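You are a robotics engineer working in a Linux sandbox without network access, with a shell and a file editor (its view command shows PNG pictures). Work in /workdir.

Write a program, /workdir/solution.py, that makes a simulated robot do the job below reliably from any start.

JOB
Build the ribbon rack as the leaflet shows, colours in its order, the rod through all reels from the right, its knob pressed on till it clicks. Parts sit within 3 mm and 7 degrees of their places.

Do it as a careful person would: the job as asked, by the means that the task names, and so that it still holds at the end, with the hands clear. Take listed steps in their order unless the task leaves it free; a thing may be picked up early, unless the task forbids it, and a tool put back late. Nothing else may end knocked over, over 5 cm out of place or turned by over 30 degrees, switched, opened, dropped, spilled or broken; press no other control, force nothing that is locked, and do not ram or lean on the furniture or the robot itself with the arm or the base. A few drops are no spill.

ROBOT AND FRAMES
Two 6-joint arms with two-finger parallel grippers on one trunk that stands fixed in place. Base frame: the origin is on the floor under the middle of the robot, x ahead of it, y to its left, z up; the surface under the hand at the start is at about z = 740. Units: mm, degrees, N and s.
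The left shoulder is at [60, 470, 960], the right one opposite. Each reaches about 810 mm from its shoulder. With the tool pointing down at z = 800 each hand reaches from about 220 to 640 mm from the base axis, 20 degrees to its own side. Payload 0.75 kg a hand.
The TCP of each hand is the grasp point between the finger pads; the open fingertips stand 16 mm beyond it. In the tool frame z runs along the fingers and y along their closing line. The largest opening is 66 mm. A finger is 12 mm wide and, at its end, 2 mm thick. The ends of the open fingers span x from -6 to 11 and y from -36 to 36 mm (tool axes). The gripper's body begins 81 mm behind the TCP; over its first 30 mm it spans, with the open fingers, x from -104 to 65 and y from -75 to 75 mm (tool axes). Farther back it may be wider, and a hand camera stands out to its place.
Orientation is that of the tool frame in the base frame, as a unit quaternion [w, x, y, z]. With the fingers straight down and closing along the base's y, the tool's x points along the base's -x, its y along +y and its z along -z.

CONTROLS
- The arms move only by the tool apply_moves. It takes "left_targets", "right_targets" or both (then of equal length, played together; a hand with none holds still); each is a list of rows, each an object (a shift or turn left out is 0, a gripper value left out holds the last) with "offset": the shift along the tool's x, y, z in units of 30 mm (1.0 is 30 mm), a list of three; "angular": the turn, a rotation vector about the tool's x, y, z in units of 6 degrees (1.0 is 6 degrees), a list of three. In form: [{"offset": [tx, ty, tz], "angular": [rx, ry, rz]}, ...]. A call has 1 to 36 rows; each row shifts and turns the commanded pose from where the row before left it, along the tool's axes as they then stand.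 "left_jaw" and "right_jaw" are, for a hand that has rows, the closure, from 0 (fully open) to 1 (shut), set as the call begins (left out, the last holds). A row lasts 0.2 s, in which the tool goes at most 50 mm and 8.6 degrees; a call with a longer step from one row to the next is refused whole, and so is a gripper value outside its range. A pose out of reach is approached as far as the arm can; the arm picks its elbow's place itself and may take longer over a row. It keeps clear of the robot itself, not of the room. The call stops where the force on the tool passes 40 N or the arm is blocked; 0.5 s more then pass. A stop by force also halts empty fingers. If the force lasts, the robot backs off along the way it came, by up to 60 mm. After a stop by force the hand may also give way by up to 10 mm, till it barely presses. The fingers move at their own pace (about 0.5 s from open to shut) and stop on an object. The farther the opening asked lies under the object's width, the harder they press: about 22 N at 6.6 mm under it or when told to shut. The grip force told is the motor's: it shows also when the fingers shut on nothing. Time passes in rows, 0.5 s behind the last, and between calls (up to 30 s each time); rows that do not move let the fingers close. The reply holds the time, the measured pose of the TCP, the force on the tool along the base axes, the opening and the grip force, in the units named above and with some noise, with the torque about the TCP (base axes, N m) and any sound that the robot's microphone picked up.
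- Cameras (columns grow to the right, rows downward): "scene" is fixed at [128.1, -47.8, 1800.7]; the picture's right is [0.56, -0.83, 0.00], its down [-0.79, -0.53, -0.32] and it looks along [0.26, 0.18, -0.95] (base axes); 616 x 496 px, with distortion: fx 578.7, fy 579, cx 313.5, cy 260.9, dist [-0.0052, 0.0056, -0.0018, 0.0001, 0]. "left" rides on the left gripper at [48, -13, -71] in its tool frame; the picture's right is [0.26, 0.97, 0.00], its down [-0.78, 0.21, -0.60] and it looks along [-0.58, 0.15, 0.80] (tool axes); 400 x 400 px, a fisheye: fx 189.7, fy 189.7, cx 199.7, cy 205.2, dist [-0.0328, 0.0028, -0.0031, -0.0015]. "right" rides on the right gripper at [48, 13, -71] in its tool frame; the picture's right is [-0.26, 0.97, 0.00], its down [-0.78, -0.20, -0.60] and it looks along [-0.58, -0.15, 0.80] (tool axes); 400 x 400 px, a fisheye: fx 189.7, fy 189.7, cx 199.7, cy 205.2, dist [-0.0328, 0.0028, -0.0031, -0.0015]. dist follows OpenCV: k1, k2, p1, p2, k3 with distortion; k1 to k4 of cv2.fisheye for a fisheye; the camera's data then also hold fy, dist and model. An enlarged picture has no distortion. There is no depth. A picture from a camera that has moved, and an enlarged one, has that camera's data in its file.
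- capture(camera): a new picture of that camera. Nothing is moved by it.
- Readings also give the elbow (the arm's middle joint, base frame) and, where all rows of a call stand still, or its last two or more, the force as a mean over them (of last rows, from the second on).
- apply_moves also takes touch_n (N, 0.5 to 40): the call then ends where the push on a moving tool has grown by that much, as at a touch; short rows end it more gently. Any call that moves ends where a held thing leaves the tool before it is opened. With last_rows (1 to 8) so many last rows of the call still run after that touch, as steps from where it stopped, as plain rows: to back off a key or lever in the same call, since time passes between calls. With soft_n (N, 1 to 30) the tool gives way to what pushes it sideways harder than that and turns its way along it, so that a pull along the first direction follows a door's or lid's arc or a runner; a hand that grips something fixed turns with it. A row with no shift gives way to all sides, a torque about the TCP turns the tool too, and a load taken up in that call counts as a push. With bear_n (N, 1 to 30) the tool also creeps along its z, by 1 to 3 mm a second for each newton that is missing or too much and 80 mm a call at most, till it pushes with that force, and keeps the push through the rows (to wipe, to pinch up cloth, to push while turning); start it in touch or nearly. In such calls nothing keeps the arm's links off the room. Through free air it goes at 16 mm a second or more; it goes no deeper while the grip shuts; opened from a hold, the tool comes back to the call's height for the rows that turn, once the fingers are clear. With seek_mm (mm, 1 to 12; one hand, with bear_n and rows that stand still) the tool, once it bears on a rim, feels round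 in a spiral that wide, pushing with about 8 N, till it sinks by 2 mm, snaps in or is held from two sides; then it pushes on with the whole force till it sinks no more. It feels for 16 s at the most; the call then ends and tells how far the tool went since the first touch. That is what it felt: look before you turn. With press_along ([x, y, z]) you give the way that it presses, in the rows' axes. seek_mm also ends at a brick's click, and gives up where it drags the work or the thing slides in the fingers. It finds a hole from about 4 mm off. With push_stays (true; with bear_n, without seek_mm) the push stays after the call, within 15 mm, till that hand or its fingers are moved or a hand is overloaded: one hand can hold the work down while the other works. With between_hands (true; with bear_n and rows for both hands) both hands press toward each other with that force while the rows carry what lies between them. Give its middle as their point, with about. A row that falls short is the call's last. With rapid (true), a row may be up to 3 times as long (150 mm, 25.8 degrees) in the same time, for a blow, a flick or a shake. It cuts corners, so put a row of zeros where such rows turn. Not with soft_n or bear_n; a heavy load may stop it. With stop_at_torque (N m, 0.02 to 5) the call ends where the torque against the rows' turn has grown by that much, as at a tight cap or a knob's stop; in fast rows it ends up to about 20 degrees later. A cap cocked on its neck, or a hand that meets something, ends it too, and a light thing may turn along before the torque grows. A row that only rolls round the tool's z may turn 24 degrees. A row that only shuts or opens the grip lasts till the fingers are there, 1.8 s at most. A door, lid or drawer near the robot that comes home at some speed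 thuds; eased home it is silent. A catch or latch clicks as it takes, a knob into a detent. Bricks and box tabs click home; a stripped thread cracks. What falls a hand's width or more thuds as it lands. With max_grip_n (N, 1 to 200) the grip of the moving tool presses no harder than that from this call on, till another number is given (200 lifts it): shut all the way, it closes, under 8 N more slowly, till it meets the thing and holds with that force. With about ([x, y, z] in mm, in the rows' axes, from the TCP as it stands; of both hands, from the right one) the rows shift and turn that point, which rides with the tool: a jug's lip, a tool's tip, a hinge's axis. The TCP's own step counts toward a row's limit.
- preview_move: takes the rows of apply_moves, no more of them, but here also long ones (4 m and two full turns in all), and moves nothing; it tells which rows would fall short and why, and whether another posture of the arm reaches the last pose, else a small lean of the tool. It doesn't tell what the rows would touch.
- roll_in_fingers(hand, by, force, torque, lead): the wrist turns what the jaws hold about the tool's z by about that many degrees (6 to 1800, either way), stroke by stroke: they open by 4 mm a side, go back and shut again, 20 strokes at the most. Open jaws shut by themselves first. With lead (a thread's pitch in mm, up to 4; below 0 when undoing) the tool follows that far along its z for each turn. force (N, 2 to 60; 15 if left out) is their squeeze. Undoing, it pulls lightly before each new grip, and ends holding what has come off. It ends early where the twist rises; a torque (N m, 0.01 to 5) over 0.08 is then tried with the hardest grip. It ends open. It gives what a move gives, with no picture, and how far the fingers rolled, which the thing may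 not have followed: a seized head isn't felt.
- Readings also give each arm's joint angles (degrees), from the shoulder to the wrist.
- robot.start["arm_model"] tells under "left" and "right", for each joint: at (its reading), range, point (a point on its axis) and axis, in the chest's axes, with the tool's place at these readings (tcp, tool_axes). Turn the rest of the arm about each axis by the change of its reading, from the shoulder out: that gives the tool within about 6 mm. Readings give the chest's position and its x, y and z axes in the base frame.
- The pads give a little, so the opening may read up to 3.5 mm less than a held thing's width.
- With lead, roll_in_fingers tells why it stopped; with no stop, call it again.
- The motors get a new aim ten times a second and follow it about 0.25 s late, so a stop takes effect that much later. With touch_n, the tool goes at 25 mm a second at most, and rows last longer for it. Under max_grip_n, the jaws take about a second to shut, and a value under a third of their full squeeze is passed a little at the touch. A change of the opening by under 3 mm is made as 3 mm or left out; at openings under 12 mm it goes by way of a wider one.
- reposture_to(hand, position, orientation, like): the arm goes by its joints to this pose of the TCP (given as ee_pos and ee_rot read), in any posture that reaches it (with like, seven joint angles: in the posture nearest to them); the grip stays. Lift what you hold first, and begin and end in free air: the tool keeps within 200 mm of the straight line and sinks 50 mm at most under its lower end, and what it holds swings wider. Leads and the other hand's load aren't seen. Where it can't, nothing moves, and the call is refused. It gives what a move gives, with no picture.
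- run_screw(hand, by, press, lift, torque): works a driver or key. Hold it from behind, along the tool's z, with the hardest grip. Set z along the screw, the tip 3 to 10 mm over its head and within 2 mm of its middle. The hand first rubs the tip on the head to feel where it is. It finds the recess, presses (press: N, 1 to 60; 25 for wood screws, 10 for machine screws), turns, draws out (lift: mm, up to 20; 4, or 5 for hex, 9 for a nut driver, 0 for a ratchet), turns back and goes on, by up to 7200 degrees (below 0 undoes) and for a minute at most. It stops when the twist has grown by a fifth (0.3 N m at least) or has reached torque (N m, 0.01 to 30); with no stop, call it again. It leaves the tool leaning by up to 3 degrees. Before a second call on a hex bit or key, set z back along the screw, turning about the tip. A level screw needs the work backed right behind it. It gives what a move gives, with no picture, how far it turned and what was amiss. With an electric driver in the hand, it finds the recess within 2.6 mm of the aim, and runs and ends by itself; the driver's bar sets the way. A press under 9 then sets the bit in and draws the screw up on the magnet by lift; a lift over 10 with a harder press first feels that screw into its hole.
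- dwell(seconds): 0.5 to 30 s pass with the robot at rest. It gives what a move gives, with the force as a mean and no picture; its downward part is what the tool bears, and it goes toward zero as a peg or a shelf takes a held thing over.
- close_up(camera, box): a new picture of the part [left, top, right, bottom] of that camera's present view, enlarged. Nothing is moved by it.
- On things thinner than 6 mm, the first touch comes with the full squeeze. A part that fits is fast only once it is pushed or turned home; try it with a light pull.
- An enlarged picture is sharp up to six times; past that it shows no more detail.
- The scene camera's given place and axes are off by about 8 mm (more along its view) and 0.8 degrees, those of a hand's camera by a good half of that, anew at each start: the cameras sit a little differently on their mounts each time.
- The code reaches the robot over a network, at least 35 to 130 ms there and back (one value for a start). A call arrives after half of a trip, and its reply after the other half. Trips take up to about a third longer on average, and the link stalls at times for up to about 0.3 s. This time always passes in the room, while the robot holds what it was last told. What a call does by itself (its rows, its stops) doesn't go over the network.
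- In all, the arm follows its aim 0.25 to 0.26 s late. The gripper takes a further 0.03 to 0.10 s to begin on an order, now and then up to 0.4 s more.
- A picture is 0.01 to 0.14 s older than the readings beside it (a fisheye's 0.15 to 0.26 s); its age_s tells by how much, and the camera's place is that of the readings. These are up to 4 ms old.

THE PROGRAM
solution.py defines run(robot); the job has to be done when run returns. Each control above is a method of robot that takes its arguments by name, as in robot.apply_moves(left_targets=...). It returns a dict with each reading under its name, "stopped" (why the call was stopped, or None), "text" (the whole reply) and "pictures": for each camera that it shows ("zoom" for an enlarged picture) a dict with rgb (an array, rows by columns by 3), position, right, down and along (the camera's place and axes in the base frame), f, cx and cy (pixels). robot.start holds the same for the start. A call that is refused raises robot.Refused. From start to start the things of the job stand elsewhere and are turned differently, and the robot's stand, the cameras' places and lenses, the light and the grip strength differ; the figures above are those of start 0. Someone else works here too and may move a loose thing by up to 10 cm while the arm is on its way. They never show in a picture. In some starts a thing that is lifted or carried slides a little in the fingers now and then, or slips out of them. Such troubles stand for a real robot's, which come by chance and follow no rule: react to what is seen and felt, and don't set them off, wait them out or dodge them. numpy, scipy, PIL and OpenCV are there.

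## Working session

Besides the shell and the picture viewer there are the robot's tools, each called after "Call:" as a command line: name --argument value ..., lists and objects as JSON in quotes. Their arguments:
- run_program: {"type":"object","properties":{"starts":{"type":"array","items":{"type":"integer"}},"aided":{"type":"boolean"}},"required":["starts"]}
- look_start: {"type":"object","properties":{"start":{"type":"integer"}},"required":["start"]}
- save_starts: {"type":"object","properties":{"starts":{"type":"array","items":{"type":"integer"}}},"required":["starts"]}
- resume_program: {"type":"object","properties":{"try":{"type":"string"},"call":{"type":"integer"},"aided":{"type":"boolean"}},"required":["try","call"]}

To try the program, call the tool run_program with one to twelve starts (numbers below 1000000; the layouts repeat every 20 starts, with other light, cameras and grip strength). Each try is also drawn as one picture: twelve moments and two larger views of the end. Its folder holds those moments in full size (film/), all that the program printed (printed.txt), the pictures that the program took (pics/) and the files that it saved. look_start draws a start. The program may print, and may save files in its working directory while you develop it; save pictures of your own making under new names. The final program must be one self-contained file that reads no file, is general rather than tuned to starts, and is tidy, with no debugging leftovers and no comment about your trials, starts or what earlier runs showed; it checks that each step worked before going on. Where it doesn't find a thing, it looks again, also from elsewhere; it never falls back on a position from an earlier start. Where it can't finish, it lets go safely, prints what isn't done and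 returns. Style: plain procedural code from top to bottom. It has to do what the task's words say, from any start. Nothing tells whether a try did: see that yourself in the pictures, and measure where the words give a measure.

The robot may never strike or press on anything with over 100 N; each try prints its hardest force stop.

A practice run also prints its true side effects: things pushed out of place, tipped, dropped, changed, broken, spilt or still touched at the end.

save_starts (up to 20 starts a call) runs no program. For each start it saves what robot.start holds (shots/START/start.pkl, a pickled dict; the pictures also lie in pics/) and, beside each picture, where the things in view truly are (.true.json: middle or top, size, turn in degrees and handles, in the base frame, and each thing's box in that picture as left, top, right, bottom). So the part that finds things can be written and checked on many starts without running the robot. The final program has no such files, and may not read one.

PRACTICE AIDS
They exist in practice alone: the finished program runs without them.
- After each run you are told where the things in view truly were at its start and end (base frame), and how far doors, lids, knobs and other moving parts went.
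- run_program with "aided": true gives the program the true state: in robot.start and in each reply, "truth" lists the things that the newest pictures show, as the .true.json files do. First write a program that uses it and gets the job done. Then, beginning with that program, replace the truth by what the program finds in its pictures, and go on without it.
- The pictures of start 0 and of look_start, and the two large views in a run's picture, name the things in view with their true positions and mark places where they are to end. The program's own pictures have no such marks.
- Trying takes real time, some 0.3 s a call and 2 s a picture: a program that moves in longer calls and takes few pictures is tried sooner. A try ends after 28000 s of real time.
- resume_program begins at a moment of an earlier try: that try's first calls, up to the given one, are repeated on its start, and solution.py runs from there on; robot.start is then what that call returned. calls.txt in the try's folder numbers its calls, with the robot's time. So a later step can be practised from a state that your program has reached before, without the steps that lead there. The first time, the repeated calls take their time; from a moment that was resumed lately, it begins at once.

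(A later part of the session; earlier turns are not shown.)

```bash
cd /workdir/dev; cat src/belief.py src/room.py src/move.py
```

```text
# ---------------------------------------------------------------- what is known, and how well
# One Kalman filter holds the poses of the things, of the cameras on their mounts, and the errors of
# the joints' readings. Each entry has six numbers and hangs on a parent (None: the room).

def spread_of(mm, degrees):
    return np.diag(np.concatenate([np.ones(3) * mm, np.ones(3) * np.radians(degrees)]) ** 2)


def seen_from(T):
    """Turns six numbers of a small move in an outer frame into those in the frame T."""
    R, p = T[:3, :3], T[:3, 3]
    return np.block([[R.T, R.T @ np.cross(p, np.eye(3))], [np.zeros((3, 3)), R.T]])


def upright_spread(T, across, up, tip, spin, about=(0, 0, 0)):
    """Spread of a pose T, given across and along the room's vertical (mm and degrees)."""
    A = seen_from(pose(R=T[:3, :3]) @ pose(-np.asarray(about)))
    return A @ spread_of([across, across, up], [tip, tip, spin]) @ A.T


def believe(w, name, value, spread, parent=None):
    if name not in w["rows"]:
        w["rows"][name] = np.arange(6) + len(w["cov"])
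        w["cov"] = np.pad(w["cov"], (0, 6))
    rows = w["rows"][name]
    w["cov"][rows, :] = w["cov"][:, rows] = 0
    w["value"][name], w["parent"][name] = value, parent
    loosen(w, name, spread)


def loosen(w, name, spread):
    w["cov"][np.ix_(w["rows"][name], w["rows"][name])] += spread


def nudged(value, change):
    return value + change if value.ndim == 1 else value @ small(change)


def where(w, name):
    """The pose in the room of a thing, a camera or a hand's tool."""
    if name is None:
        return np.eye(4)
    if name in SIDE:
        return chain(name, w["joints"][name] + w["value"][name + " joints"])[0] @ w["value"][name]
    return where(w, w["parent"][name]) @ w["value"][name]


def between(w, a, b):
    return inv(where(w, a)) @ where(w, b)


def lineage(w, name):
    if name is None:
        return []
    return [name, name + " joints"] if name in SIDE else [name] + lineage(w, w["parent"][name])


def sensitivity(w, a, b):
    """How the pose of b, seen from a, changes with the filter's numbers."""
    back = between(w, b, a)
    J = np.zeros((6, len(w["cov"])))
    for name in set(lineage(w, a)) ^ set(lineage(w, b)):
        value = w["value"][name]
        for row, step in zip(w["rows"][name], np.eye(6) * 1e-4):
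            w["value"][name] = nudged(value, step)
            J[:, row] = six(back @ between(w, a, b)) / 1e-4
        w["value"][name] = value
    return J


def derive(w, name, J):
    """Makes an entry's error the combination J of the filter's errors."""
    rows = w["rows"][name]
    w["cov"][rows, :] = J @ w["cov"]
    w["cov"][:, rows] = w["cov"] @ J.T


def absorb(w, J, spread, fit):
    """Takes a fitted pose into the filter. Each pose's doubt keeps its place and axes as the pose changes."""
    gain = w["cov"] @ J.T @ np.linalg.inv(spread)
    change = gain @ fit["change"]
    w["cov"] -= gain @ (spread - np.linalg.inv(np.linalg.inv(spread) + fit["info"])) @ gain.T
    w["cov"] = (w["cov"] + w["cov"].T) / 2
    for name, rows in w["rows"].items():
        w["value"][name] = nudged(w["value"][name], change[rows])
        if w["value"][name].ndim == 2:
            derive(w, name, seen_from(small(change[rows])) @ np.eye(len(change))[rows])


def forget(w, name):
    """Leaves a thing, and all that stands on it, out of the known things."""
    w["things"] = [other for other in w["things"] if name not in (other, w["parent"][other])]


def hang(w, name, parent, value, spread):
    believe(w, name, value, spread, parent)
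    w["things"] = [other for other in w["things"] if other != name] + [name]


def leave_at(w, name, T, mm, degrees):
    """Notes that a hand has left a thing on the table at the pose T. It shares the hand's errors in the table's plane."""
    A = seen_from(pose(R=T[:3, :3]))
    derive(w, name, A @ np.diag([1, 1, 0, 0, 0, 1]) @ A.T @ sensitivity(w, None, name))
    w["value"][name], w["parent"][name] = T, None
    loosen(w, name, upright_spread(T, mm, 0.3, 0.1, degrees))


ARM_SLACK = spread_of(1.0, 0.3)
FIT_ERROR = spread_of(0.15, 0.1)


def take_reading(w, hand, T):
    """Notes a tool's pose as read. The arm's remaining error is forgotten as the arm moves on."""
    moved = six(inv(w["read"].get(hand, T)) @ T)
    w["read"][hand], w["joints"][hand] = T, joints_for(hand, T)[0]
    kept = np.exp(-np.linalg.norm(moved[:3]) / 200 - np.linalg.norm(moved[3:]) / 0.8)
    rows = w["rows"][hand]
    w["cov"][rows, :] *= kept
    w["cov"][:, rows] *= kept
    w["value"][hand] = small(kept * six(w["value"][hand]))
    loosen(w, hand, (1 - kept ** 2) * ARM_SLACK)


def take_reply(w, reply):
    w["reply"] = reply
    w["clicked"] |= any(sound in reply["text"].partition("heard:")[2] for sound in ("snap", "click"))
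    for hand in SIDE:
        take_reading(w, hand, pose(reply[hand + "_ee_pos"], from_quat(reply[hand + "_ee_rot"])))


def new_world(robot):
    start = robot.start
    w = {"robot": robot, "rows": {}, "value": {}, "parent": {}, "cov": np.zeros((0, 0)), "things": [],
         "read": {}, "joints": {}, "aim": {}, "mount": {}, "lens": start["pictures"], "calibrated": [], "colour": {},
         "lost": [], "clicked": False}
    believe(w, "scene camera", camera_pose(start["pictures"]["scene"]), spread_of([4, 4, 8], 0.5))
    for hand in SIDE:
        believe(w, hand, np.eye(4), ARM_SLACK)
        believe(w, hand + " joints", np.zeros(6), np.diag(np.radians([0.7, 0.7, 0.8, 2.5, 2.2, 4.5]) ** 2))
    take_reply(w, start)
    for hand in SIDE:
        w["mount"][hand] = inv(w["read"][hand]) @ camera_pose(start["pictures"][hand])
        believe(w, hand + " camera", w["mount"][hand], spread_of([3.5, 3.5, 5], 0.4), hand)
    return w


# ---------------------------------------------------------------- looking

def opening(w, hand):
    return w["reply"][hand + "_grip_width"]


def corners_of(w, name):
    return apply(where(w, name), shape_of(name)["corners"])


def snap(w, camera, points, margin=0.06):
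    """An enlarged picture that covers the points, as far as the camera sees them."""
    lens = w["lens"][camera]
    seen = apply(inv(where(w, camera + " camera")), points)
    slopes = np.clip(seen[:, :2] / np.maximum(seen[:, 2:], 10), -1.1, 1.1)
    height, width = lens["rgb"].shape[:2]
    half = (slopes.max(axis=0) - slopes.min(axis=0)) / 2 + margin
    half = max(half[0] / width, half[1] / height, 0.09 / lens["f"]) * np.array([width, height])
    middle = (slopes.max(axis=0) + slopes.min(axis=0)) / 2
    window = np.clip(middle + half * np.array([[-1, -1], [1, -1], [1, 1], [-1, 1]]), -1.15, 1.15)
    a, b, c, d = project(lens, np.column_stack([window, np.ones(4)]))
    left, top = np.clip([max(a[0], d[0]), max(a[1], b[1])], 0, [width - 30, height - 30])
    right, bottom = np.clip([min(b[0], c[0]), min(c[1], d[1])], [left + 24, top + 24], [width, height])
    reply = w["robot"].close_up(camera=camera, box=[int(left), int(top), int(right), int(bottom)])
    picture = reply["pictures"]["zoom"]
    if camera in SIDE:
        w["mount"][camera] = w["mount"][camera] @ small(0.1 * six(inv(w["read"][camera] @ w["mount"][camera]) @ camera_pose(picture)))
        take_reading(w, camera, camera_pose(picture) @ inv(w["mount"][camera]))
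    return prepare(picture)


def screens(w, camera, but):
    """All that may stand between a camera and a thing."""
    back = inv(where(w, camera + " camera"))
    found = [(shape_of(name), back @ where(w, name), 0.4) for name in w["things"] if name != but]
    return found + [(finger_shape(opening(w, hand)), back @ where(w, hand), 0.8) for hand in SIDE if hand != but]


def match(w, camera, view, name, shape=None, aside=np.inf):
    """Fits a thing, or a hand's fingers, to a picture just taken."""
    J = sensitivity(w, camera + " camera", name)
    spread = J @ w["cov"] @ J.T + FIT_ERROR
    shape = shape or (finger_shape(opening(w, name)) if name in SIDE else shape_of(name))
    fit = fit_shape(view, shape, between(w, camera + " camera", name), spread, screens(w, camera, name), aside)
    return fit and dict(fit, J=J, spread=spread)


def observe(w, camera, view, name, least=0.35, shape=None, aside=np.inf):
    """Updates the filter from what a picture just taken shows of a thing. Tells whether it was there."""
    fit = match(w, camera, view, name, shape, aside)
    if fit is None or fit["match"] < least:
        return False
    absorb(w, fit["J"], fit["spread"], fit)
    return True


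# ---------------------------------------------------------------- keeping clear of things

def hull_of(corners, step=3.5):
    """A convex body: its planes, points along its edges, and the middle and half size of its box."""
    hull = ConvexHull(corners)
    skin = [corners[hull.vertices]]
    for face, others in enumerate(hull.neighbors):
        for other in others:
            if other > face and hull.equations[face, :3] @ hull.equations[other, :3] < 0.9999:
                a, b = corners[np.intersect1d(hull.simplices[face], hull.simplices[other])]
                skin.append(np.linspace(a, b, int(np.linalg.norm(b - a) / step) + 2)[1:-1])
    centre = (corners.min(axis=0) + corners.max(axis=0)) / 2
    return {"planes": np.unique(hull.equations.round(5), axis=0), "skin": np.vstack(skin), "centre": centre,
            "half": corners.max(axis=0) - centre}


BODIES = {kind: hull_of(shape["corners"]) for kind, shape in SHAPES.items()}
BODIES["base"] = hull_of(box_corners((-100, 100), (-58, 58), (0, BASE_TOP)))
FINGERS = [hull_of(corners) for corners in np.split(finger_shape(0)["corners"], 4)]
WRIST = [hull_of(box_corners(*sides)) for sides in (
    ((-28, 28), (-76, 76), (-108, -76)), ((28, 66), (-27, 27), (-92, -61)),
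    ((-106, -28), (-25, 25), (-142, -81)), ((-38, 38), (-38, 38), (-225, -108)))]
ROBOT = [(hull_of(box_corners((0, 182), (-620, 620), (780, 836)), 10), np.eye(4))] + [
    (hull_of(np.vstack([ring(x, 0, 0, 85, 8) for x in (-20, 130)]), 10), shift(*at) @ turn(EY, 90)) for at in SHOULDER.values()]


def body_of(name):
    return BODIES[kind_of(name)]


def middle_of(w, name):
    return apply(where(w, name), body_of(name)["centre"])


def gripper(T, width):
    """The bodies of a gripper, each with its pose."""
    return [(b, T @ shift(y=np.sign(b["centre"][1]) * width / 2)) for b in FINGERS] + [(b, T) for b in WRIST]


def held(w, hand):
    return next((name for name in w["things"] if w["parent"][name] == hand), None)


def load_of(w, hand, T, width=None):
    """The bodies that move with a hand."""
    name = held(w, hand)
    bodies = gripper(T, opening(w, hand) if width is None else width)
    return bodies + [(body_of(name), T @ w["value"][name])] if name else bodies


def standing(w, but=()):
    """The bodies of the robot's platform and of the things that no hand holds."""
    return ROBOT + [(body_of(name), where(w, name)) for name in w["things"] if name not in but and w["parent"][name] not in SIDE]


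def other_hand(hand):
    return "right" if hand == "left" else "left"


def in_the_way(w, hand, but=()):
    other = other_hand(hand)
    return standing(w, but) + load_of(w, other, where(w, other))


def gap(movers, others, enough=30.0):
    """About the least distance between two sets of bodies; below 0 where they overlap."""
    if not others:
        return enough
    centres = np.array([apply(T, body["centre"]) for body, T in others])
    halves = np.array([np.abs(T[:3, :3]) @ body["half"] for body, T in others])
    for a, A in movers:
        apart = (np.abs(centres - apply(A, a["centre"])) - halves - np.abs(A[:3, :3]) @ a["half"]).max(axis=1)
        for k in np.flatnonzero(apart < enough):
            b, B = others[k]
            T = inv(B) @ A
            depths = apply(T, a["skin"]) @ b["planes"][:, :3].T + b["planes"][:, 3]
            if depths.min(axis=0).max() < enough:
                back = apply(inv(T), b["skin"]) @ a["planes"][:, :3].T + a["planes"][:, 3]
                enough = min(enough, depths.max(axis=1).min(), back.max(axis=1).min())
    return enough


def over_table(movers):
    return min((body["skin"] @ T[2, :3]).min() + T[2, 3] for body, T in movers) - TABLE


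# ---------------------------------------------------------------- moving
# The joints sag under their load and stick until the command leads them by their friction, so
# each command carries that lead.

class Trouble(Exception):
    """A step did not go as planned."""


def lead_of(hand, q):
    """The lead (radians) that each joint needs against its load, and against its friction."""
    T, points, axes = chain(hand, q)
    weights = [(2, (points[1] + points[2]) / 2, 7.8), (4, (points[2] + points[3]) / 2, 7.8),
               (6, points[3] + 80 * T[:3, 2], 6.9)]
    load = sum(np.sum(np.cross(at - points, -EZ * newtons) * axes, axis=1) * (np.arange(6) < last)
               for last, at, newtons in weights) / 1000
    sag = -load * [0, 0.162, 0.14, 0.8, 0.45, 0]
    friction = np.array([0.06, 0.1, 0.1, 0.16, 0.16, 0.16]) + np.abs(load) * [0, 0.095, 0.11, 0, 0, 0]
    return np.radians(sag), np.radians(friction)


def reading_for(w, hand, T):
    """The joint readings at which the tool truly has the pose T."""
    return joints_for(hand, T @ inv(w["value"][hand]))[0] - w["value"][hand + " joints"]


def room_at(hand, T):
    """How many mm of reach are left at a tool pose; below 0 where it is out of reach."""
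    q, left = joints_for(hand, T)
    inside = np.degrees(np.minimum(q - JOINT_RANGE[:, 0], JOINT_RANGE[:, 1] - q)) - [6, 4, 8, 8, 6, 12]
    return min(left - 3, 3 * inside[[0, 1, 3, 4, 5]].min(), 3 * (np.degrees(q[4]) - 15), 3 * (168 - np.degrees(q[2])))


def rows_through(w, hand, aims):
    rows = []
    for T in aims:
        d = six(inv(w["aim"][hand]) @ T)
        n = int(max(np.linalg.norm(d[:3]) / 48, np.degrees(np.linalg.norm(d[3:])) / 8.3)) + 1
        start = w["aim"][hand]
        for k in range(1, n + 1):
            step = six(inv(w["aim"][hand]) @ start @ small(d * k / n))
            rows.append({"offset": (step[:3] / 30).tolist(), "angular": (np.degrees(step[3:]) / 6).tolist()})
            w["aim"][hand] = w["aim"][hand] @ small(step)
    return rows


def anchor(w, hand):
    """Commands the pose that the hand has, so that the commanded pose is known again."""
    q = w["joints"][hand] + lead_of(hand, w["joints"][hand])[0]
    T = chain(hand, q)[0]
    try:
        take_reply(w, w["robot"].reposture_to(hand=hand, position=T[:3, 3].tolist(), orientation=to_quat(T[:3, :3]),
                                              like=w["reply"][hand + "_joint angles"]))
    except w["robot"].Refused:
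        T = w["read"][hand]
    w["aim"][hand] = T


def command(w, joints, **options):
    """Plays lists of commanded joint angles, one list for each hand that moves."""
    rows = {hand: rows_through(w, hand, [chain(hand, q)[0] for q in qs]) for hand, qs in joints.items()}
    count = max(len(r) for r in rows.values())
    for first in range(0, count, 36):
        targets = {hand + "_targets": (r + [{"offset": [0, 0, 0]}] * count)[first:min(first + 36, count)]
                   for hand, r in rows.items()}
        take_reply(w, w["robot"].apply_moves(**targets, **options))
        why = w["reply"]["stopped"]
        if why:
            for hand in joints:
                anchor(w, hand)
            raise Trouble(why)


def commanded(w, hand):
    return joints_for(hand, w["aim"][hand])[0]


def led(w, hand, path):
    """Commands that take the joints along a path of readings."""
    last, result = w["joints"][hand], []
    sag, friction = lead_of(hand, last)
    strain = np.clip((commanded(w, hand) - last - sag) / friction, -1, 1)
    for q in path:
        sag, friction = lead_of(hand, q)
        strain = np.clip(strain + (q - last) / np.radians(0.06), -1, 1)
        result.append(q + sag + strain * friction)
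        last = q
    return result


def glide(hand, start, goal, stride):
    """Tool poses from one to another. In a wide swing the wrist goes straight and its joints turn evenly."""
    qa, qb = joints_for(hand, start)[0], joints_for(hand, goal)[0]
    twist = rotvec(start[:3, :3].T @ goal[:3, :3])
    swing = max(np.abs(qb - qa)[3:].max(), np.linalg.norm(twist))
    n = int(max(np.linalg.norm(goal[:3, 3] - start[:3, 3]) / stride, np.degrees(swing) / 7.5)) + 1
    poses = []
    for s in np.arange(1, n + 1) / n:
        T = pose(start[:3, 3] + s * (goal[:3, 3] - start[:3, 3]), start[:3, :3] @ rot(s * twist))
        if swing > 0.8:
            T[:3, :3] = chain(hand, qa + s * (qb - qa))[0][:3, :3]
            T[:2, 3] += HAND * (T[:2, 2] - start[:2, 2] - s * (goal[:2, 2] - start[:2, 2]))
        poses.append(T)
    return poses


def track(hand, start, goals, stride):
    """Tool poses, one a row, through the goals, with a pause at each."""
    poses = []
    for goal in goals:
        poses += glide(hand, poses[-1] if poses else start, goal, stride) + [goal]
    return poses


def jaw_option(hand, width):
    return {} if width is None else {hand + "_jaw": float(np.clip(1 - width / 66, 0, 1))}


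def follow(w, hand, poses, width=None):
    if min(room_at(hand, T) for T in poses) < min(-2, room_at(hand, where(w, hand))):
        raise Trouble("a place is out of the %s hand's reach" % hand)
    command(w, {hand: led(w, hand, [reading_for(w, hand, T) for T in poses])}, **jaw_option(hand, width))


def move(w, hand, goals, speed=60.0, width=None):
    follow(w, hand, track(hand, where(w, hand), goals, 0.2 * speed), width)


def set_jaw(w, hand, width):
    command(w, {hand: [commanded(w, hand)] * 4}, **jaw_option(hand, width))


def raised(T, mm):
    return shift(z=mm) @ T


def drawn_in(hand, T):
    """The pose, moved level towards the shoulder as far as its reach asks for."""
    inward = unit((SHOULDER[hand] - T[:3, 3] + HAND * T[:3, 2]) * [1, 1, 0])
    while -150 < joints_for(hand, T)[1] < 8:
        T = pose(2 * inward) @ T
    return T


def lifted(hand, T, mm):
    """The pose raised by so many mm, or by as many as the arm allows."""
    poses = (drawn_in(hand, raised(T, z)) for z in np.linspace(mm, 0, 12))
    return next((U for U in poses if room_at(hand, U) > 0), T)


def travel(w, hand, goal, width=None, margin=16.0):
    """Goes to a pose in free air, no higher than the things on the way ask for."""
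    start, others = where(w, hand), in_the_way(w, hand)
    wide = max(opening(w, hand), width or 0)

    def free(T):
        bodies = load_of(w, hand, T, wide)
        return min(gap(bodies, others, margin), over_table(bodies))

    limits, best = (free(start) - 1.5, free(goal) - 1.5), (-np.inf, None)
    for rise in (0, 12, 25, 40, 55, 70, 90, 115, 145):
        level = max(start[2, 3], goal[2, 3]) + rise
        vias = [lifted(hand, T, level - T[2, 3]) for T in (start, goal)]
        poses = track(hand, start, [T for T, end in zip(vias, (start, goal)) if T[2, 3] > end[2, 3] + 1] + [goal], 30)
        worst = min(room_at(hand, T) for T in poses) - min(0, room_at(hand, start))
        for a, b in zip([start] + poses, poses):
            for T in glide(hand, a, b, 10):
                need = min(limit + 0.5 * np.linalg.norm(T[:2, 3] - end[:2, 3]) for limit, end in zip(limits, (start, goal)))
                worst = min(worst, free(T) - min(need, margin - 1))
            if worst < best[0]:
                break
        if worst > best[0]:
            best = (worst, poses)
        if worst >= 0:
            break
    if best[0] < -8:
        raise Trouble("the %s hand has no free way" % hand)
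    follow(w, hand, best[1], width)


def miss(w, hand, goal, point):
    """How far a point of the tool is from where it is at the goal (mm), and the turn left (radians)."""
    here = where(w, hand)
    return apply(goal, point) - apply(here, point), rotvec(goal[:3, :3] @ here[:3, :3].T)


def settle(w, hand, goal, frame, limits, point=PINCH, degrees=1.2, tries=8):
    """Works a point of the tool to within limits (mm along a frame's axes) of its goal, in small steps
    of as few joints as will do. The wrist, which moves in jumps, is left alone while it can be."""
    scale = frame[:3, :3].T / np.array(limits, float)[:, None]
    for left in range(tries, -1, -1):
        off, twist = miss(w, hand, goal, point)
        turned = np.degrees(np.linalg.norm(twist)) > degrees
        if np.abs(scale @ off).max() < 1 and not turned:
            return True
        if not left:
            return False
        q = w["joints"][hand]
        T, points, axes = chain(hand, q)
        levers = np.cross(axes, apply(T, point) - points)
        step = np.zeros(6)
        if turned:
            step = reading_for(w, hand, goal) - q
            step[np.abs(step) < np.radians([0.04, 0.1, 0.1, 0.25, 0.25, 0.25])] = 0
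        else:
            for group in ([0], [2], [0, 2], [1], [0, 1], [1, 2], [0, 1, 2]):
                A = scale @ levers[group].T
                amounts = np.linalg.solve(A.T @ A + 2e3 * np.eye(len(group)), A.T @ scale @ off)
                if np.abs(scale @ off - A @ amounts).max() < 0.7 or len(group) == 3:
                    step[group] = amounts
                    break
        sag, friction = lead_of(hand, q)
        aim, way = commanded(w, hand), np.sign(step)
        strain = np.maximum(way * (aim - q - sag), 0.7 * friction)
        command(w, {hand: [np.where(way != 0, q + sag + way * strain + 0.75 * step, aim)] * 2})
```

```bash
cd /workdir/dev; cat src/grip.py
```

```text
# ---------------------------------------------------------------- gripping
# A grip is the tool's pose in the frame of a thing. A span is the thing's thickness between the
# fingers, and how far they open to take it.

SPANS = {"base": (42, 58), "end": (9, 25), "divider": (4, 20), "reel": (55, 66), "rod": (24, 42), "knob": (24, 44),
         "bar": (12, 25)}
EDGEWISE = {"end": (7.5, 14.5), "divider": (60, 66)}
SHAFT = (8, 22)
GRIP_SLIP = spread_of([0.8, 0.2, 0.8], [0.6, 2.5, 0.6])
ROLLS = [turn(EX, a) for a in range(0, 360, 10)]
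FLIPS = [shift(), turn(EZ, 180)]
SYMMETRY = {"end": [shift()], "divider": FLIPS, "rod": ROLLS, "knob": ROLLS,
            "reel": [F @ R for F in FLIPS for R in ROLLS], "bar": [F @ R for F in FLIPS for R in ROLLS[::9]]}


def tool_turn(yaw, tilt):
    """The tool pointing down and then tipped towards yaw; the camera is on the side it is tipped away from."""
    return turn(EZ, yaw) @ turn(EY, 180 - tilt)


def grip_at(point, yaw, tilt):
    return shift(*point) @ tool_turn(yaw, tilt) @ shift(*-PINCH)


def span(name, grip):
    kind = kind_of(name)
    if kind == "rod" and apply(grip, PINCH)[0] < -12:
        return SHAFT
    return EDGEWISE[kind] if kind in EDGEWISE and abs(grip[0, 1]) < 0.7 else SPANS[kind]


def above(T, mm):
    """A tool pose backed off from what lies between its fingers, as nearly upwards as they allow."""
    up = EZ - T[2, 1] * T[:3, 1]
    return pose(mm * unit(up - (1 - np.linalg.norm(up)) * T[:3, 2])) @ T


def lost(w, name):
    """Notes that a thing has to be looked for, and returns the trouble to raise."""
    forget(w, name)
    w["lost"].append(name)
    return Trouble("the %s is not where it was" % name)


def look(w, hand, points, names, margin=0.08):
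    """Takes a picture of some points and tells which of the things named it shows."""
    view = snap(w, hand, points, margin)
    return [observe(w, hand, view, name) for name in names]


def expect(w, hand, points, names, margin=0.08):
    """Takes a picture that has to show the last thing named. Else the first that it lacks is lost."""
    seen = look(w, hand, points, names, margin)
    if not seen[-1]:
        raise lost(w, names[seen.index(False)])


def blocking(w, hand, T):
    """The share of the table that an arm hides from the scene camera."""
    joints = np.vstack([chain(hand, joints_for(hand, T)[0])[1][1:4], T[:3, 3]])
    eye = where(w, "scene camera")[:3, 3]
    arm, rays = np.linspace(joints[:-1], joints[1:], 6).reshape(-1, 3) - eye, WORKTOP[::37] - eye
    return np.mean(np.linalg.norm(np.cross(rays[:, None], arm), axis=2).min(axis=1) < 75 * np.linalg.norm(rays, axis=1))


def park(w, hand):
    """Takes a hand out of the way, unless it holds the rod."""
    outer, inner = (shift(x, y * SIDE[hand], 1060) @ tool_turn(yaw * SIDE[hand], 0) for x, y, yaw in ((215, 530, 20), (110, 270, -70)))
    goal = inner if blocking(w, hand, inner) < blocking(w, hand, outer) - 0.12 else outer
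    if held(w, hand) != "rod" and np.linalg.norm((where(w, hand) - goal)[:3, 3]) > 60:
        travel(w, hand, goal, None if held(w, hand) else 66)


def stand_clear(w):
    for hand in SIDE:
        park(w, hand)


def viewpoints(w, hand, point, distance=125, also=()):
    """Free tool poses from which a hand's camera sees a point, the plainest postures first."""
    others = in_the_way(w, hand) + list(also)
    poses = [shift(*point) @ tool_turn(yaw, tilt) @ shift(-15, 0, -distance)
             for yaw in range(-180, 180, 20) for tilt in (-20, 0, 20, 40)]
    poses = [T for T in poses if min(room_at(hand, T), room_at(hand, raised(T, 30))) > 8 and gap(load_of(w, hand, T, 66), others) >= 30]
    return sorted(poses, key=lambda T: np.abs(joints_for(hand, T)[0] - [0, 0, 0, 0, 1.2, 0])[3:].sum())


def watch(w, hand, point, direction, also=(), distances=(135, 170)):
    """Takes a hand's camera to where it sees a point most nearly along a direction."""
    poses = [T for distance in distances for T in viewpoints(w, hand, point, distance, also)]
    if not poses:
        raise Trouble("the %s hand has no place to look from" % hand)
    travel(w, hand, max(poses, key=lambda T: unit(point - apply(T, w["mount"][hand][:3, 3])) @ unit(direction)), 66)


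def calibrate(w, hand):
    """Learns a hand's errors from its own fingers and from a large thing seen in several postures."""
    if not look(w, hand, apply(where(w, hand), box_corners((0, 10), (-36, 36), (-15, 16))), [hand])[0]:
        raise Trouble("the %s camera does not show the fingers" % hand)
    for name in ("base", "stand", "rest", "cradle"):
        poses, used = viewpoints(w, hand, where(w, name)[:3, 3] + 15 * EZ) if name in w["things"] else [], []
        if len(poses) > 5:
            break
    else:
        raise Trouble("the %s hand has nothing to take its bearings from" % hand)
    for _ in range(4):
        wrists = [joints_for(hand, T)[0][3:] * [1.5, 2, 0.7] for T in poses]
        k = int(np.argmax([min((np.linalg.norm(q - u) for u in used), default=0) for q in wrists]))
        travel(w, hand, poses[k], 66, margin=30)
        used.append(wrists[k])
        expect(w, hand, corners_of(w, name), [name], 0.12)
    w["calibrated"].append(hand)


def ready(w, hand):
    """Gets the other hand out of the way. Tells whether this hand's errors were learnt before; if not, learns them."""
    park(w, other_hand(hand))
    if hand in w["calibrated"]:
        return True
    calibrate(w, hand)
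    return False


def firm(w, hand, thickness):
    return max(1.0, thickness - 6) < opening(w, hand) < thickness + 4


def check_grip(w, hand):
    name = held(w, hand)
    if name and not firm(w, hand, span(name, inv(w["value"][name]))[0]):
        hang(w, name, None, where(w, name), spread_of(5, 5))
        lost(w, name)
        raise Trouble("the %s has slipped out of the fingers" % name)


def slip_of(w, name):
    """How a thing may shift between the fingers, in the thing's own frame."""
    A = seen_from(shift(*-PINCH) @ w["value"][name])
    return A @ GRIP_SLIP @ A.T


def see_held(w, camera, view, name):
    """Finds how a thing now sits in the fingers."""
    for size, least in ((0.5, 0.35 if kind_of(name) == "divider" else 0.45), (8, 0.35), (40, 0.4)):
        loosen(w, name, size * slip_of(w, name))
        if observe(w, camera, view, name, least):
            return
    raise Trouble("the camera does not show the %s in the fingers" % name)


def grasp(w, hand, name, grip, limits=(1.5, 1.2, 1.5), twin=np.eye(4)):
    """Closes a hand on a thing. The twin is the turn, one that leaves the thing looking the same,
    in whose frame the grip is given."""
    thickness, width = span(name, grip)
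    names = [w["parent"][name], name] if w["parent"][name] else [name]
    travel(w, hand, above(where(w, name) @ twin @ grip, 45), width)
    expect(w, hand, corners_of(w, name), names, 0.2)
    move(w, hand, [above(where(w, name) @ twin @ grip, mm) for mm in (33, 0)])
    look(w, hand, corners_of(w, name), names, 0.2)
    settle(w, hand, where(w, name) @ twin @ grip, where(w, hand), limits)
    set_jaw(w, hand, 0)
    if not firm(w, hand, thickness):
        raise lost(w, name)
    hang(w, name, hand, between(w, hand, name) @ twin, spread_of(0.5, 0.5))


def release(w, hand, T=None):
    """Lets a thing go, on the table at the pose T or else in the rack."""
    name = held(w, hand)
    width = span(name, inv(w["value"][name]))[1]
    if T is None:
        hang(w, name, "base", between(w, "base", name), spread_of(1.5, 1.5))
    else:
        leave_at(w, name, T, 4, 3)
    set_jaw(w, hand, width)


def jostle(w, name, mm=1.0, degrees=0.6):
    """Allows for a thing having slid on the table."""
    loosen(w, name, upright_spread(where(w, name), mm, 0.02, 0.01, degrees))


def carrying(w, hand, T):
    """The tool pose at which the thing in a hand has the pose T."""
    return T @ inv(w["value"][held(w, hand)])


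def ease(hand, T, width, others):
    """How well a hand gets to a pose among other things: 23 at best, below 0 where it is cramped."""
    if T[2, 2] > -0.45:
        return -1000.0
    room = min(room_at(hand, T), room_at(hand, above(T, 45)))
    if room < 0:
        return room - 100
    bodies = gripper(T, width)
    return min(room / 2, 8) + 3 * min(gap(bodies, others, 5), over_table(bodies[:4]) + 2, over_table(bodies[4:]) - 1) - 2 * abs(T[2, 1])


def easiest(hand, name, T, grip, others):
    """The ease of a grip on a thing at the pose T, and the twin that gives it."""
    width = span(name, grip)[1]
    return max(((ease(hand, T @ S @ grip, width, others), S) for S in SYMMETRY[kind_of(name)]), key=lambda option: option[0])
```

```bash
cd /workdir/dev; cat src/find.py
```

```text
# ---------------------------------------------------------------- finding things
# A colour is its brightness and its two colour differences, each against the table's, and how far
# its brightness may stray.

COLOURS = {"pink": (0.08, 0.35, 0.06, 0.35), "wood": (-0.25, 0.21, 0.3, 0.4), "gold": (-0.2, 0.22, 0.42, 0.4),
           "brown": (-0.55, 0.31, 0.25, 0.3), "black": (-0.85, 0.02, 0, 0.35), "white": (0.3, 0.015, 0.04, 0.17),
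           "grey": (0, 0, 0, 0.3), "red": (-0.4, 1.1, 0.3, 0.4), "yellow": (-0.05, 0.19, 0.77, 0.4),
           "green": (-0.34, -0.54, 0.11, 0.4), "blue": (-0.34, -0.33, -0.5, 0.4), "purple": (-0.23, 0.39, -0.31, 0.4)}
RIBBONS = ["red", "yellow", "green", "blue", "purple"]
COLOURS_OF = {"leaflet": ["white"], "base": ["pink"], "knob": ["black"], "bar": ["brown"], "rod": ["gold"], "reel": RIBBONS}
BACKGROUND = np.array([(x, y, TABLE) for x in range(550, 900, 10) for y in range(-300, 400, 10)])
STABLE = {"end": [shift(), turn(EY, 90), turn(EY, -90), turn(EX, 90), turn(EX, -90), turn(EX, 180)],
          "divider": [shift(), turn(EY, 90), turn(EX, 90)], "reel": [shift(), turn(EY, 90)],
          "knob": [turn(EY, 90), turn(EY, -90), shift()], "rod": [turn(EY, -2.6)]}


def stable_lies(kind, step):
    """The ways in which a thing can lie on a level surface, with its middle at the origin."""
    yaws = np.arange(-130, -50, step) if kind == "leaflet" else np.arange(0, 360, step)
    return [turn(EZ, yaw) @ lie @ pose(-BODIES[kind]["centre"]) for lie in STABLE.get(kind, [shift()]) for yaw in yaws]


def tumbled_lies(kind, step):
    """The ways in which a fallen part can lean on other things."""
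    most = 20 if kind in ("rod", "bar") else 88
    return [turn(EZ, yaw) @ turn(EY, pitch) @ turn(EX, roll) @ pose(-BODIES[kind]["centre"])
            for pitch in np.arange(-most if kind in ("end", "knob", "rod") else 0, most, step)
            for yaw in np.arange(0, 360, step / np.cos(np.radians(pitch)))
            for roll in (np.arange(0, 360, step) if kind in ("end", "divider") else [0])]


def against_table(view, back):
    """A picture's colours, taken against the table's."""
    pixels = project(view, apply(back, WORKTOP[::7]))
    seen = sample(view["layers"], pixels[in_picture(view, pixels)][None])[0]
    return view["layers"] - np.median(seen[seen[:, 0] >= np.percentile(seen[:, 0], 40)], axis=0)


def likeness(layers, colours):
    """How much each pixel looks like one of the colours, from 0 to 1."""
    misfits = []
    for light, a, b, stray in (COLOURS[colour] for colour in colours):
        hue = 0.06 + 0.25 * np.hypot(a, b)
        misfits.append(np.sum(((layers - [light, a, b]) / [stray, hue, hue]) ** 2, axis=-1))
    return cv2.GaussianBlur((1 / (1 + np.min(misfits, axis=0) ** 2)).astype(np.float32), (0, 0), 1)


def relief(w):
    """How high the known things stand over each spot of the worktop."""
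    top = np.zeros(len(WORKTOP))
    for name in set(w["things"]) - {"leaflet", *(held(w, hand) for hand in SIDE)}:
        back = inv(where(w, name))
        for planes, _, _ in shape_of(name)["solids"]:
            rate = planes[:, :3] @ back[:3, 2]
            rate[np.abs(rate) < 1e-6] = 1e-6
            levels = -(apply(back, WORKTOP) @ planes[:, :3].T + planes[:, 3]) / rate
            high, low = levels[:, rate > 0].min(axis=1), levels[:, rate < 0].max(axis=1)
            top = np.where(high > low, np.maximum(top, high), top)
    return top.reshape(WORKTOP_CELLS)


def map_at(chart, points):
    """The values that a map of the worktop has under some points."""
    cells = np.rint((points[..., :2] - WORKTOP[0, :2]) / 5).astype(int)
    return chart[np.clip(cells[..., 0], 0, chart.shape[0] - 1), np.clip(cells[..., 1], 0, chart.shape[1] - 1)]


def unexplained(w, camera, view):
    """Which pixels show nothing that is known already, and the edges that nothing known accounts for."""
    back, clear = inv(where(w, camera + " camera")), np.ones(view["light"].shape, np.float32)
    hands = [load_of(w, hand, where(w, hand))[:len(FINGERS) if hand == camera else None] for hand in SIDE]
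    for body, T in standing(w) + hands[0] + hands[1]:
        seen = apply(back @ T, body["skin"])
        seen = seen[seen[:, 2] > 0.3 * np.linalg.norm(seen, axis=1)]
        if len(seen) > 2:
            cv2.fillConvexPoly(clear, cv2.convexHull(project(view, seen).astype(np.int32)), 0)
    known = np.zeros((8,) + clear.shape, np.uint8)
    for name in w["things"]:
        T = back @ where(w, name)
        points, tangents, _ = visible_edges(view, shape_of(name), T, screens(w, camera, name))
        pixels, normals, _ = linearise(view, T, points, tangents)
        for k in (-1, 0, 1):
            known[(direction_bins(normals) + k) % 8, *np.rint(pixels[:, ::-1].T).astype(int)] = 1
    return clear, edge_maps(view, 5, [1 - cv2.dilate(layer, np.ones((5, 5), np.uint8)) for layer in known])


def probes(view, shape, T, count=48):
    """Points on the edges that a shape at T shows (with their directions in the picture), just inside
    its outline, and just outside."""
    eye = inv(T)[:3, 3]
    points, tangents, _ = outline(shape, eye)
    some = np.random.default_rng(0).permutation(len(points))[:8 * count]
    some = some[~hidden(points[some], eye, shape["solids"])]
    points, tangents = points[some], tangents[some]
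    aside = np.cross(points - eye, tangents)
    aside *= np.resize([1, -1, 1.7, -1.7, 2.6, -2.6], len(aside))[:, None] / (np.linalg.norm(aside, axis=1, keepdims=True) + 1e-9)
    inner, outer = points + 3.5 * aside, points + 5.5 * aside
    inner = inner[hidden(2 * inner - eye, eye, shape["solids"], 0)]
    outer = outer[~hidden(2 * outer - eye, eye, shape["solids"], 4)]
    normals = linearise(view, T, points[:count], tangents[:count])[1]
    return points[:count], direction_bins(normals), inner[:count], outer[:count]


def mean_under(view, seen, image, *layer):
    """The mean of an image under each row of points (camera frame)."""
    pixels = project(view, seen)
    inside = in_picture(view, pixels, 0)
    columns, rows = np.rint(np.moveaxis(pixels, 2, 0) * inside).astype(int)
    return (image[(*layer, rows, columns)] * inside).sum(axis=1) / np.maximum(inside.sum(axis=1), 0.7 * seen.shape[1] + 1)


def likely_poses(view, back, shape, skin, lies, spots, heights, shade, clear, edges):
    """The poses, each a lie set down over a spot, in which a shape best covers its colour and lies on edges."""
    if not len(spots):
        return []
    rise = -apply(lies[0], skin)[:, 2].min() + map_at(heights, spots)
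    filling, around = shade * (0.6 + 0.4 * clear), shade * clear
    spots = spots[mean_under(view, apply(back, spots + np.outer(rise, EZ))[:, None], cv2.dilate(cv2.blur(filling, (5, 5)), np.ones((9, 9)))) > 0.2]
    found, tiles = [], np.unique(spots[:, :2] // 200, axis=0, return_inverse=True)[1].ravel()
    for tile in np.unique(tiles):
        for lie in lies:
            near, feet = spots[tiles == tile], apply(lie, skin)
            near[:, 2] += (map_at(heights, near[:, None] + feet) - feet[:, 2]).max(axis=1)
            on, bins, inner, outer = probes(view, shape, back @ pose(near.mean(axis=0)) @ lie)
            on, inner, outer = (apply(back, near)[:, None] + apply(lie, p) @ back[:3, :3].T for p in (on, inner, outer))
            score = (mean_under(view, inner, filling) - 0.8 * mean_under(view, outer, around)) * (0.2 + mean_under(view, on, edges, bins))
            found += [(score[k], pose(near[k]) @ lie) for k in np.argsort(-score)[:2]]
    return found


def overhang(heights, body, T):
    """How far the middle of a body lies beyond all the points that bear it (mm, up to 30)."""
    points = apply(T, body["skin"])
    bearing = points[points[:, 2] - TABLE - map_at(cv2.dilate(heights, np.ones((3, 3))), points) < 5]
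    return max(0, ((bearing - apply(T, body["centre"]))[:, :2] @ ring(0, 0, 0, 1, 16)[:, 1:].T).min(axis=0, initial=30).max())


def best_pose(w, camera, view, name, parent, options, shape=None, aside=np.inf, doubt=lambda T: 0):
    """Tries a thing in several poses, each with its spread, and keeps the one that the picture shows best."""
    merits = []
    for T, spread in options:
        hang(w, name, parent, T, spread)
        fit = match(w, camera, view, name, shape, aside)
        merits.append(fit["match"] - 0.003 * np.linalg.slogdet(spread)[1] - doubt(where(w, camera + " camera") @ fit["pose"])
                      if fit else -np.inf)
    hang(w, name, parent, *options[int(np.argmax(merits))])


def sight(w, camera, name, shape, colours, was):
    """Seeks a thing in a wide picture and checks the likeliest places, and the pose that it last had,
    in enlarged ones. Returns the picture that showed it."""
    kind, body = kind_of(name), body_of(name)
    ground = BACKGROUND if kind == "leaflet" else WORKTOP
    view = snap(w, camera, np.vstack([WORKTOP, ground + body["half"][2] * 2 * EZ]), 0)
    for other in ("stand", "base", "rest"):
        if other in w["things"]:
            observe(w, camera, view, other, 0.45)
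    back, heights, size = inv(where(w, camera + " camera")), relief(w), np.clip(np.linalg.norm(body["half"]), 33, 150)
    scene, step = (heights, likeness(against_table(view, back), colours), *unexplained(w, camera, view)), 650 / size
    skin = np.unique(np.vstack([shape["corners"], body["skin"][::5]]).round(1), axis=0) if name in SEAT else body["skin"][:8]
    options = [(score + 0.03, T, True) for score, T in likely_poses(view, back, shape, skin, stable_lies(kind, step), ground, *scene)]
    loose = name in SEAT
    if loose:
        spots = ground[map_at(cv2.dilate(heights, np.ones((int(size / 2.5),) * 2)), ground) > 0]
        if was is not None:
            spots = spots[np.linalg.norm((spots - apply(was, body["centre"]))[:, :2], axis=1) < 130]
            options += [(0.35, was, False)]
        options += [(score, T, False) for score, T in likely_poses(view, back, shape, skin, tumbled_lies(kind, 1.2 * step), spots, *scene)]
    options = sorted((option for option in options if option[0] > 0.2), key=lambda option: -option[0])[:400]
    flip = pose(body["centre"]) @ turn(EZ, 180) @ pose(-body["centre"])
    for _ in range(4):
        if not options:
            break
        middle, tries = apply(options[0][1], body["centre"]), []
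        here = [np.linalg.norm(apply(T, body["centre"]) - middle) < max(45, 0.6 * size) for _, T, _ in options]
        for (_, T, stable), near in zip(options, here):
            apart = min((np.abs(apply(T, skin) - apply(U, skin)).max() for U, _ in tries), default=np.inf)
            if near and len(tries) < (20 if loose else 8) and apart > max(9, 0.2 * size):
                level = stable and name != "leaflet" and (over_table([(body, T)]) < 1 or name == "bar")
                tries += [(U, upright_spread(U, 60, *((0.3, 0.1) if level else (6, 1 if stable else 7)), 0.6 * step, body["centre"]))
                          for U in (T, T @ flip)[:1 if name == "leaflet" else 2]]
        options = [option for option, near in zip(options, here) if not near]
        margin = 0.02 if camera == "scene" else 0.1
        zoom = snap(w, camera, np.vstack([apply(T, shape["corners"]) for T, _ in tries]), margin)
        best_pose(w, camera, zoom, name, None, tries, shape, 8, lambda T: 0.006 * loose * overhang(heights, body, T))
        if observe(w, camera, zoom, name, 0.45, shape, 8) and not any(
                np.linalg.norm(middle_of(w, other) - middle_of(w, name)) < 8 for other in w["things"] if other != name):
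            zoom = snap(w, camera, apply(where(w, name), shape["corners"]), margin)
            if observe(w, camera, zoom, name, 0.45, shape):
                return zoom
        forget(w, name)
    return None


def cameras(w, near, direction):
    """The scene camera, and then the free hands' cameras as they are taken over the table."""
    stand_clear(w)
    yield "scene"
    points = [np.array([x, y, TABLE]) for x in (290, 440) for y in (-330, -110, 110, 330)]
    for point in [near] + sorted(points, key=lambda point: np.linalg.norm(point - near)):
        hand = "left" if point[1] > -20 else "right"
        if not held(w, hand) and viewpoints(w, hand, point, 210):
            park(w, other_hand(hand))
            watch(w, hand, point, direction, distances=(210,))
            yield hand


def confirm(w, name):
    """Looks at a fallen part from up to three sides. Tells whether it is there in two pictures."""
    point = middle_of(w, name)
    hand = max(SIDE, key=lambda hand: len(viewpoints(w, hand, point, 170)) * (not held(w, hand)))
    ready(w, hand)
    around = [other for other in ("stand", "base", "cradle", "rest") if np.linalg.norm(middle_of(w, other) - point) < 170]
    seen = []
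    for yaw in yaw_of(where(w, name)) + np.array([45, 225, 135]):
        if seen.count(True) < 2 and seen.count(False) < 2:
            watch(w, hand, point, tool_turn(yaw, 38)[:3, 2])
            seen.append(look(w, hand, corners_of(w, name), around + [name], 0.25)[-1])
    return seen.count(True) == 2


def find(w, name):
    """Looks for a thing, with all that stands on it, until a camera shows it. Returns that camera and its picture."""
    load = [other for other in w["parent"] if w["parent"][other] == name]
    shape = joined([(shape_of(name), np.zeros(3))] + [(shape_of(other), w["value"][other][:3, 3]) for other in load])
    colours = [c for other in [name] + load for c in w["colour"].get(other) or COLOURS_OF.get(kind_of(other), ["wood"])]
    was = where(w, name) if name in w["value"] else None
    near = np.array([370, 0, TABLE] if was is None else [*middle_of(w, name)[:2], TABLE])
    forget(w, name)
    for camera in cameras(w, near, [1 if name == "leaflet" else 0.2, 0, -1]):
        view = sight(w, camera, name, shape, colours, was)
        if view and (was is None or name not in SEAT or confirm(w, name)):
            w["things"] += load
            return camera, view
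        forget(w, name)
    raise Trouble("no camera shows the " + name)


def ribbons_at(w, camera, view, patches):
    """The ribbon colour of each of five patches of points in the room."""
    back = inv(where(w, camera + " camera"))
    hues = [sample(view["layers"], project(view, apply(back, patch))[None])[0, :, 1:] for patch in patches]
    fits = np.array([[np.mean(hue @ unit(COLOURS[colour][1:3]) > 0.85 * np.linalg.norm(hue, axis=1) + 0.02)
                      for colour in RIBBONS] for hue in hues])
    order = linear_sum_assignment(-fits)[1]
    if fits[np.arange(5), order].min() < 0.2:
        raise Trouble("the ribbons' colours cannot be made out")
    return [RIBBONS[k] for k in order]


def map_table(w):
    """Maps how far each spot lies inside what is surely table: what looks like it, and what lies between the things."""
    view, back = snap(w, "scene", WORKTOP, 0), inv(where(w, "scene camera"))
    bare = mean_under(view, apply(back, WORKTOP)[:, None], likeness(against_table(view, back), ["grey"])) > 0.3
    fence = ConvexHull(np.vstack([corners_of(w, name)[:, :2] for name in w["things"]])).equations
    table = bare | ((WORKTOP[:, :2] @ fence[:, :2].T + fence[:, 2]).max(axis=1) < 0)
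    table = cv2.morphologyEx(table.reshape(WORKTOP_CELLS).astype(np.uint8), cv2.MORPH_CLOSE, np.ones((5, 5), np.uint8))
    w["table"] = 5 * cv2.distanceTransform(np.pad(table, 1), cv2.DIST_L2, 3)[1:-1, 1:-1]


def survey(w):
    """Finds all the things, and reads the order of the colours from the leaflet's view from above."""
    w["things"] = []
    camera, view = find(w, "leaflet")
    stripes = [[on_leaflet(66 + 18.4 * k + dx, up) for dx in (-2, 0, 2) for up in range(40, 62, 3)] for k in range(5)]
    order = ribbons_at(w, camera, view, apply(where(w, "leaflet"), stripes))
    in_slot, on_rails = spread_of([0.3, 0.7, 0.1], [0.1, 0.4, 0.3]), spread_of([1.5, 0.4, 0.3], [0.01, 0.5, 1])
    for name, x in zip(("end 0", "divider 3", "divider 2", "divider 1", "divider 0", "end 1"), range(-100, 101, 40)):
        believe(w, name, shift(x, 0, 6), in_slot, "stand")
    places = [shift(x, 0, 38) for x in range(-108, 109, 54)]
    for name, T in zip(REELS, places):
        believe(w, name, T, on_rails, "cradle")
    believe(w, "rod", shift(70, 30, 20), spread_of([3, 2, 0.3], [0.01, 0.2, 1.5]), "rest")
    find(w, "base")
    camera, view = find(w, "stand")
    for name in ("end 0", "end 1"):
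        best_pose(w, camera, view, name, "stand", [(w["value"][name] @ turn(EZ, a), in_slot) for a in (0, 180)])
    camera, view = find(w, "cradle")
    bands = [apply(where(w, "cradle") @ T, ring(0, 0, 0, 27.5, 48)[6:19]) for T in places]
    for colour, T in zip(ribbons_at(w, camera, view, bands), places):
        hang(w, REELS[order.index(colour)], "cradle", T, on_rails)
    w["colour"] = {name: [colour] for name, colour in zip(REELS, order)}
    camera, view = find(w, "rest")
    observe(w, camera, view, "rod")
    find(w, "bar")
    find(w, "knob")
    map_table(w)
```

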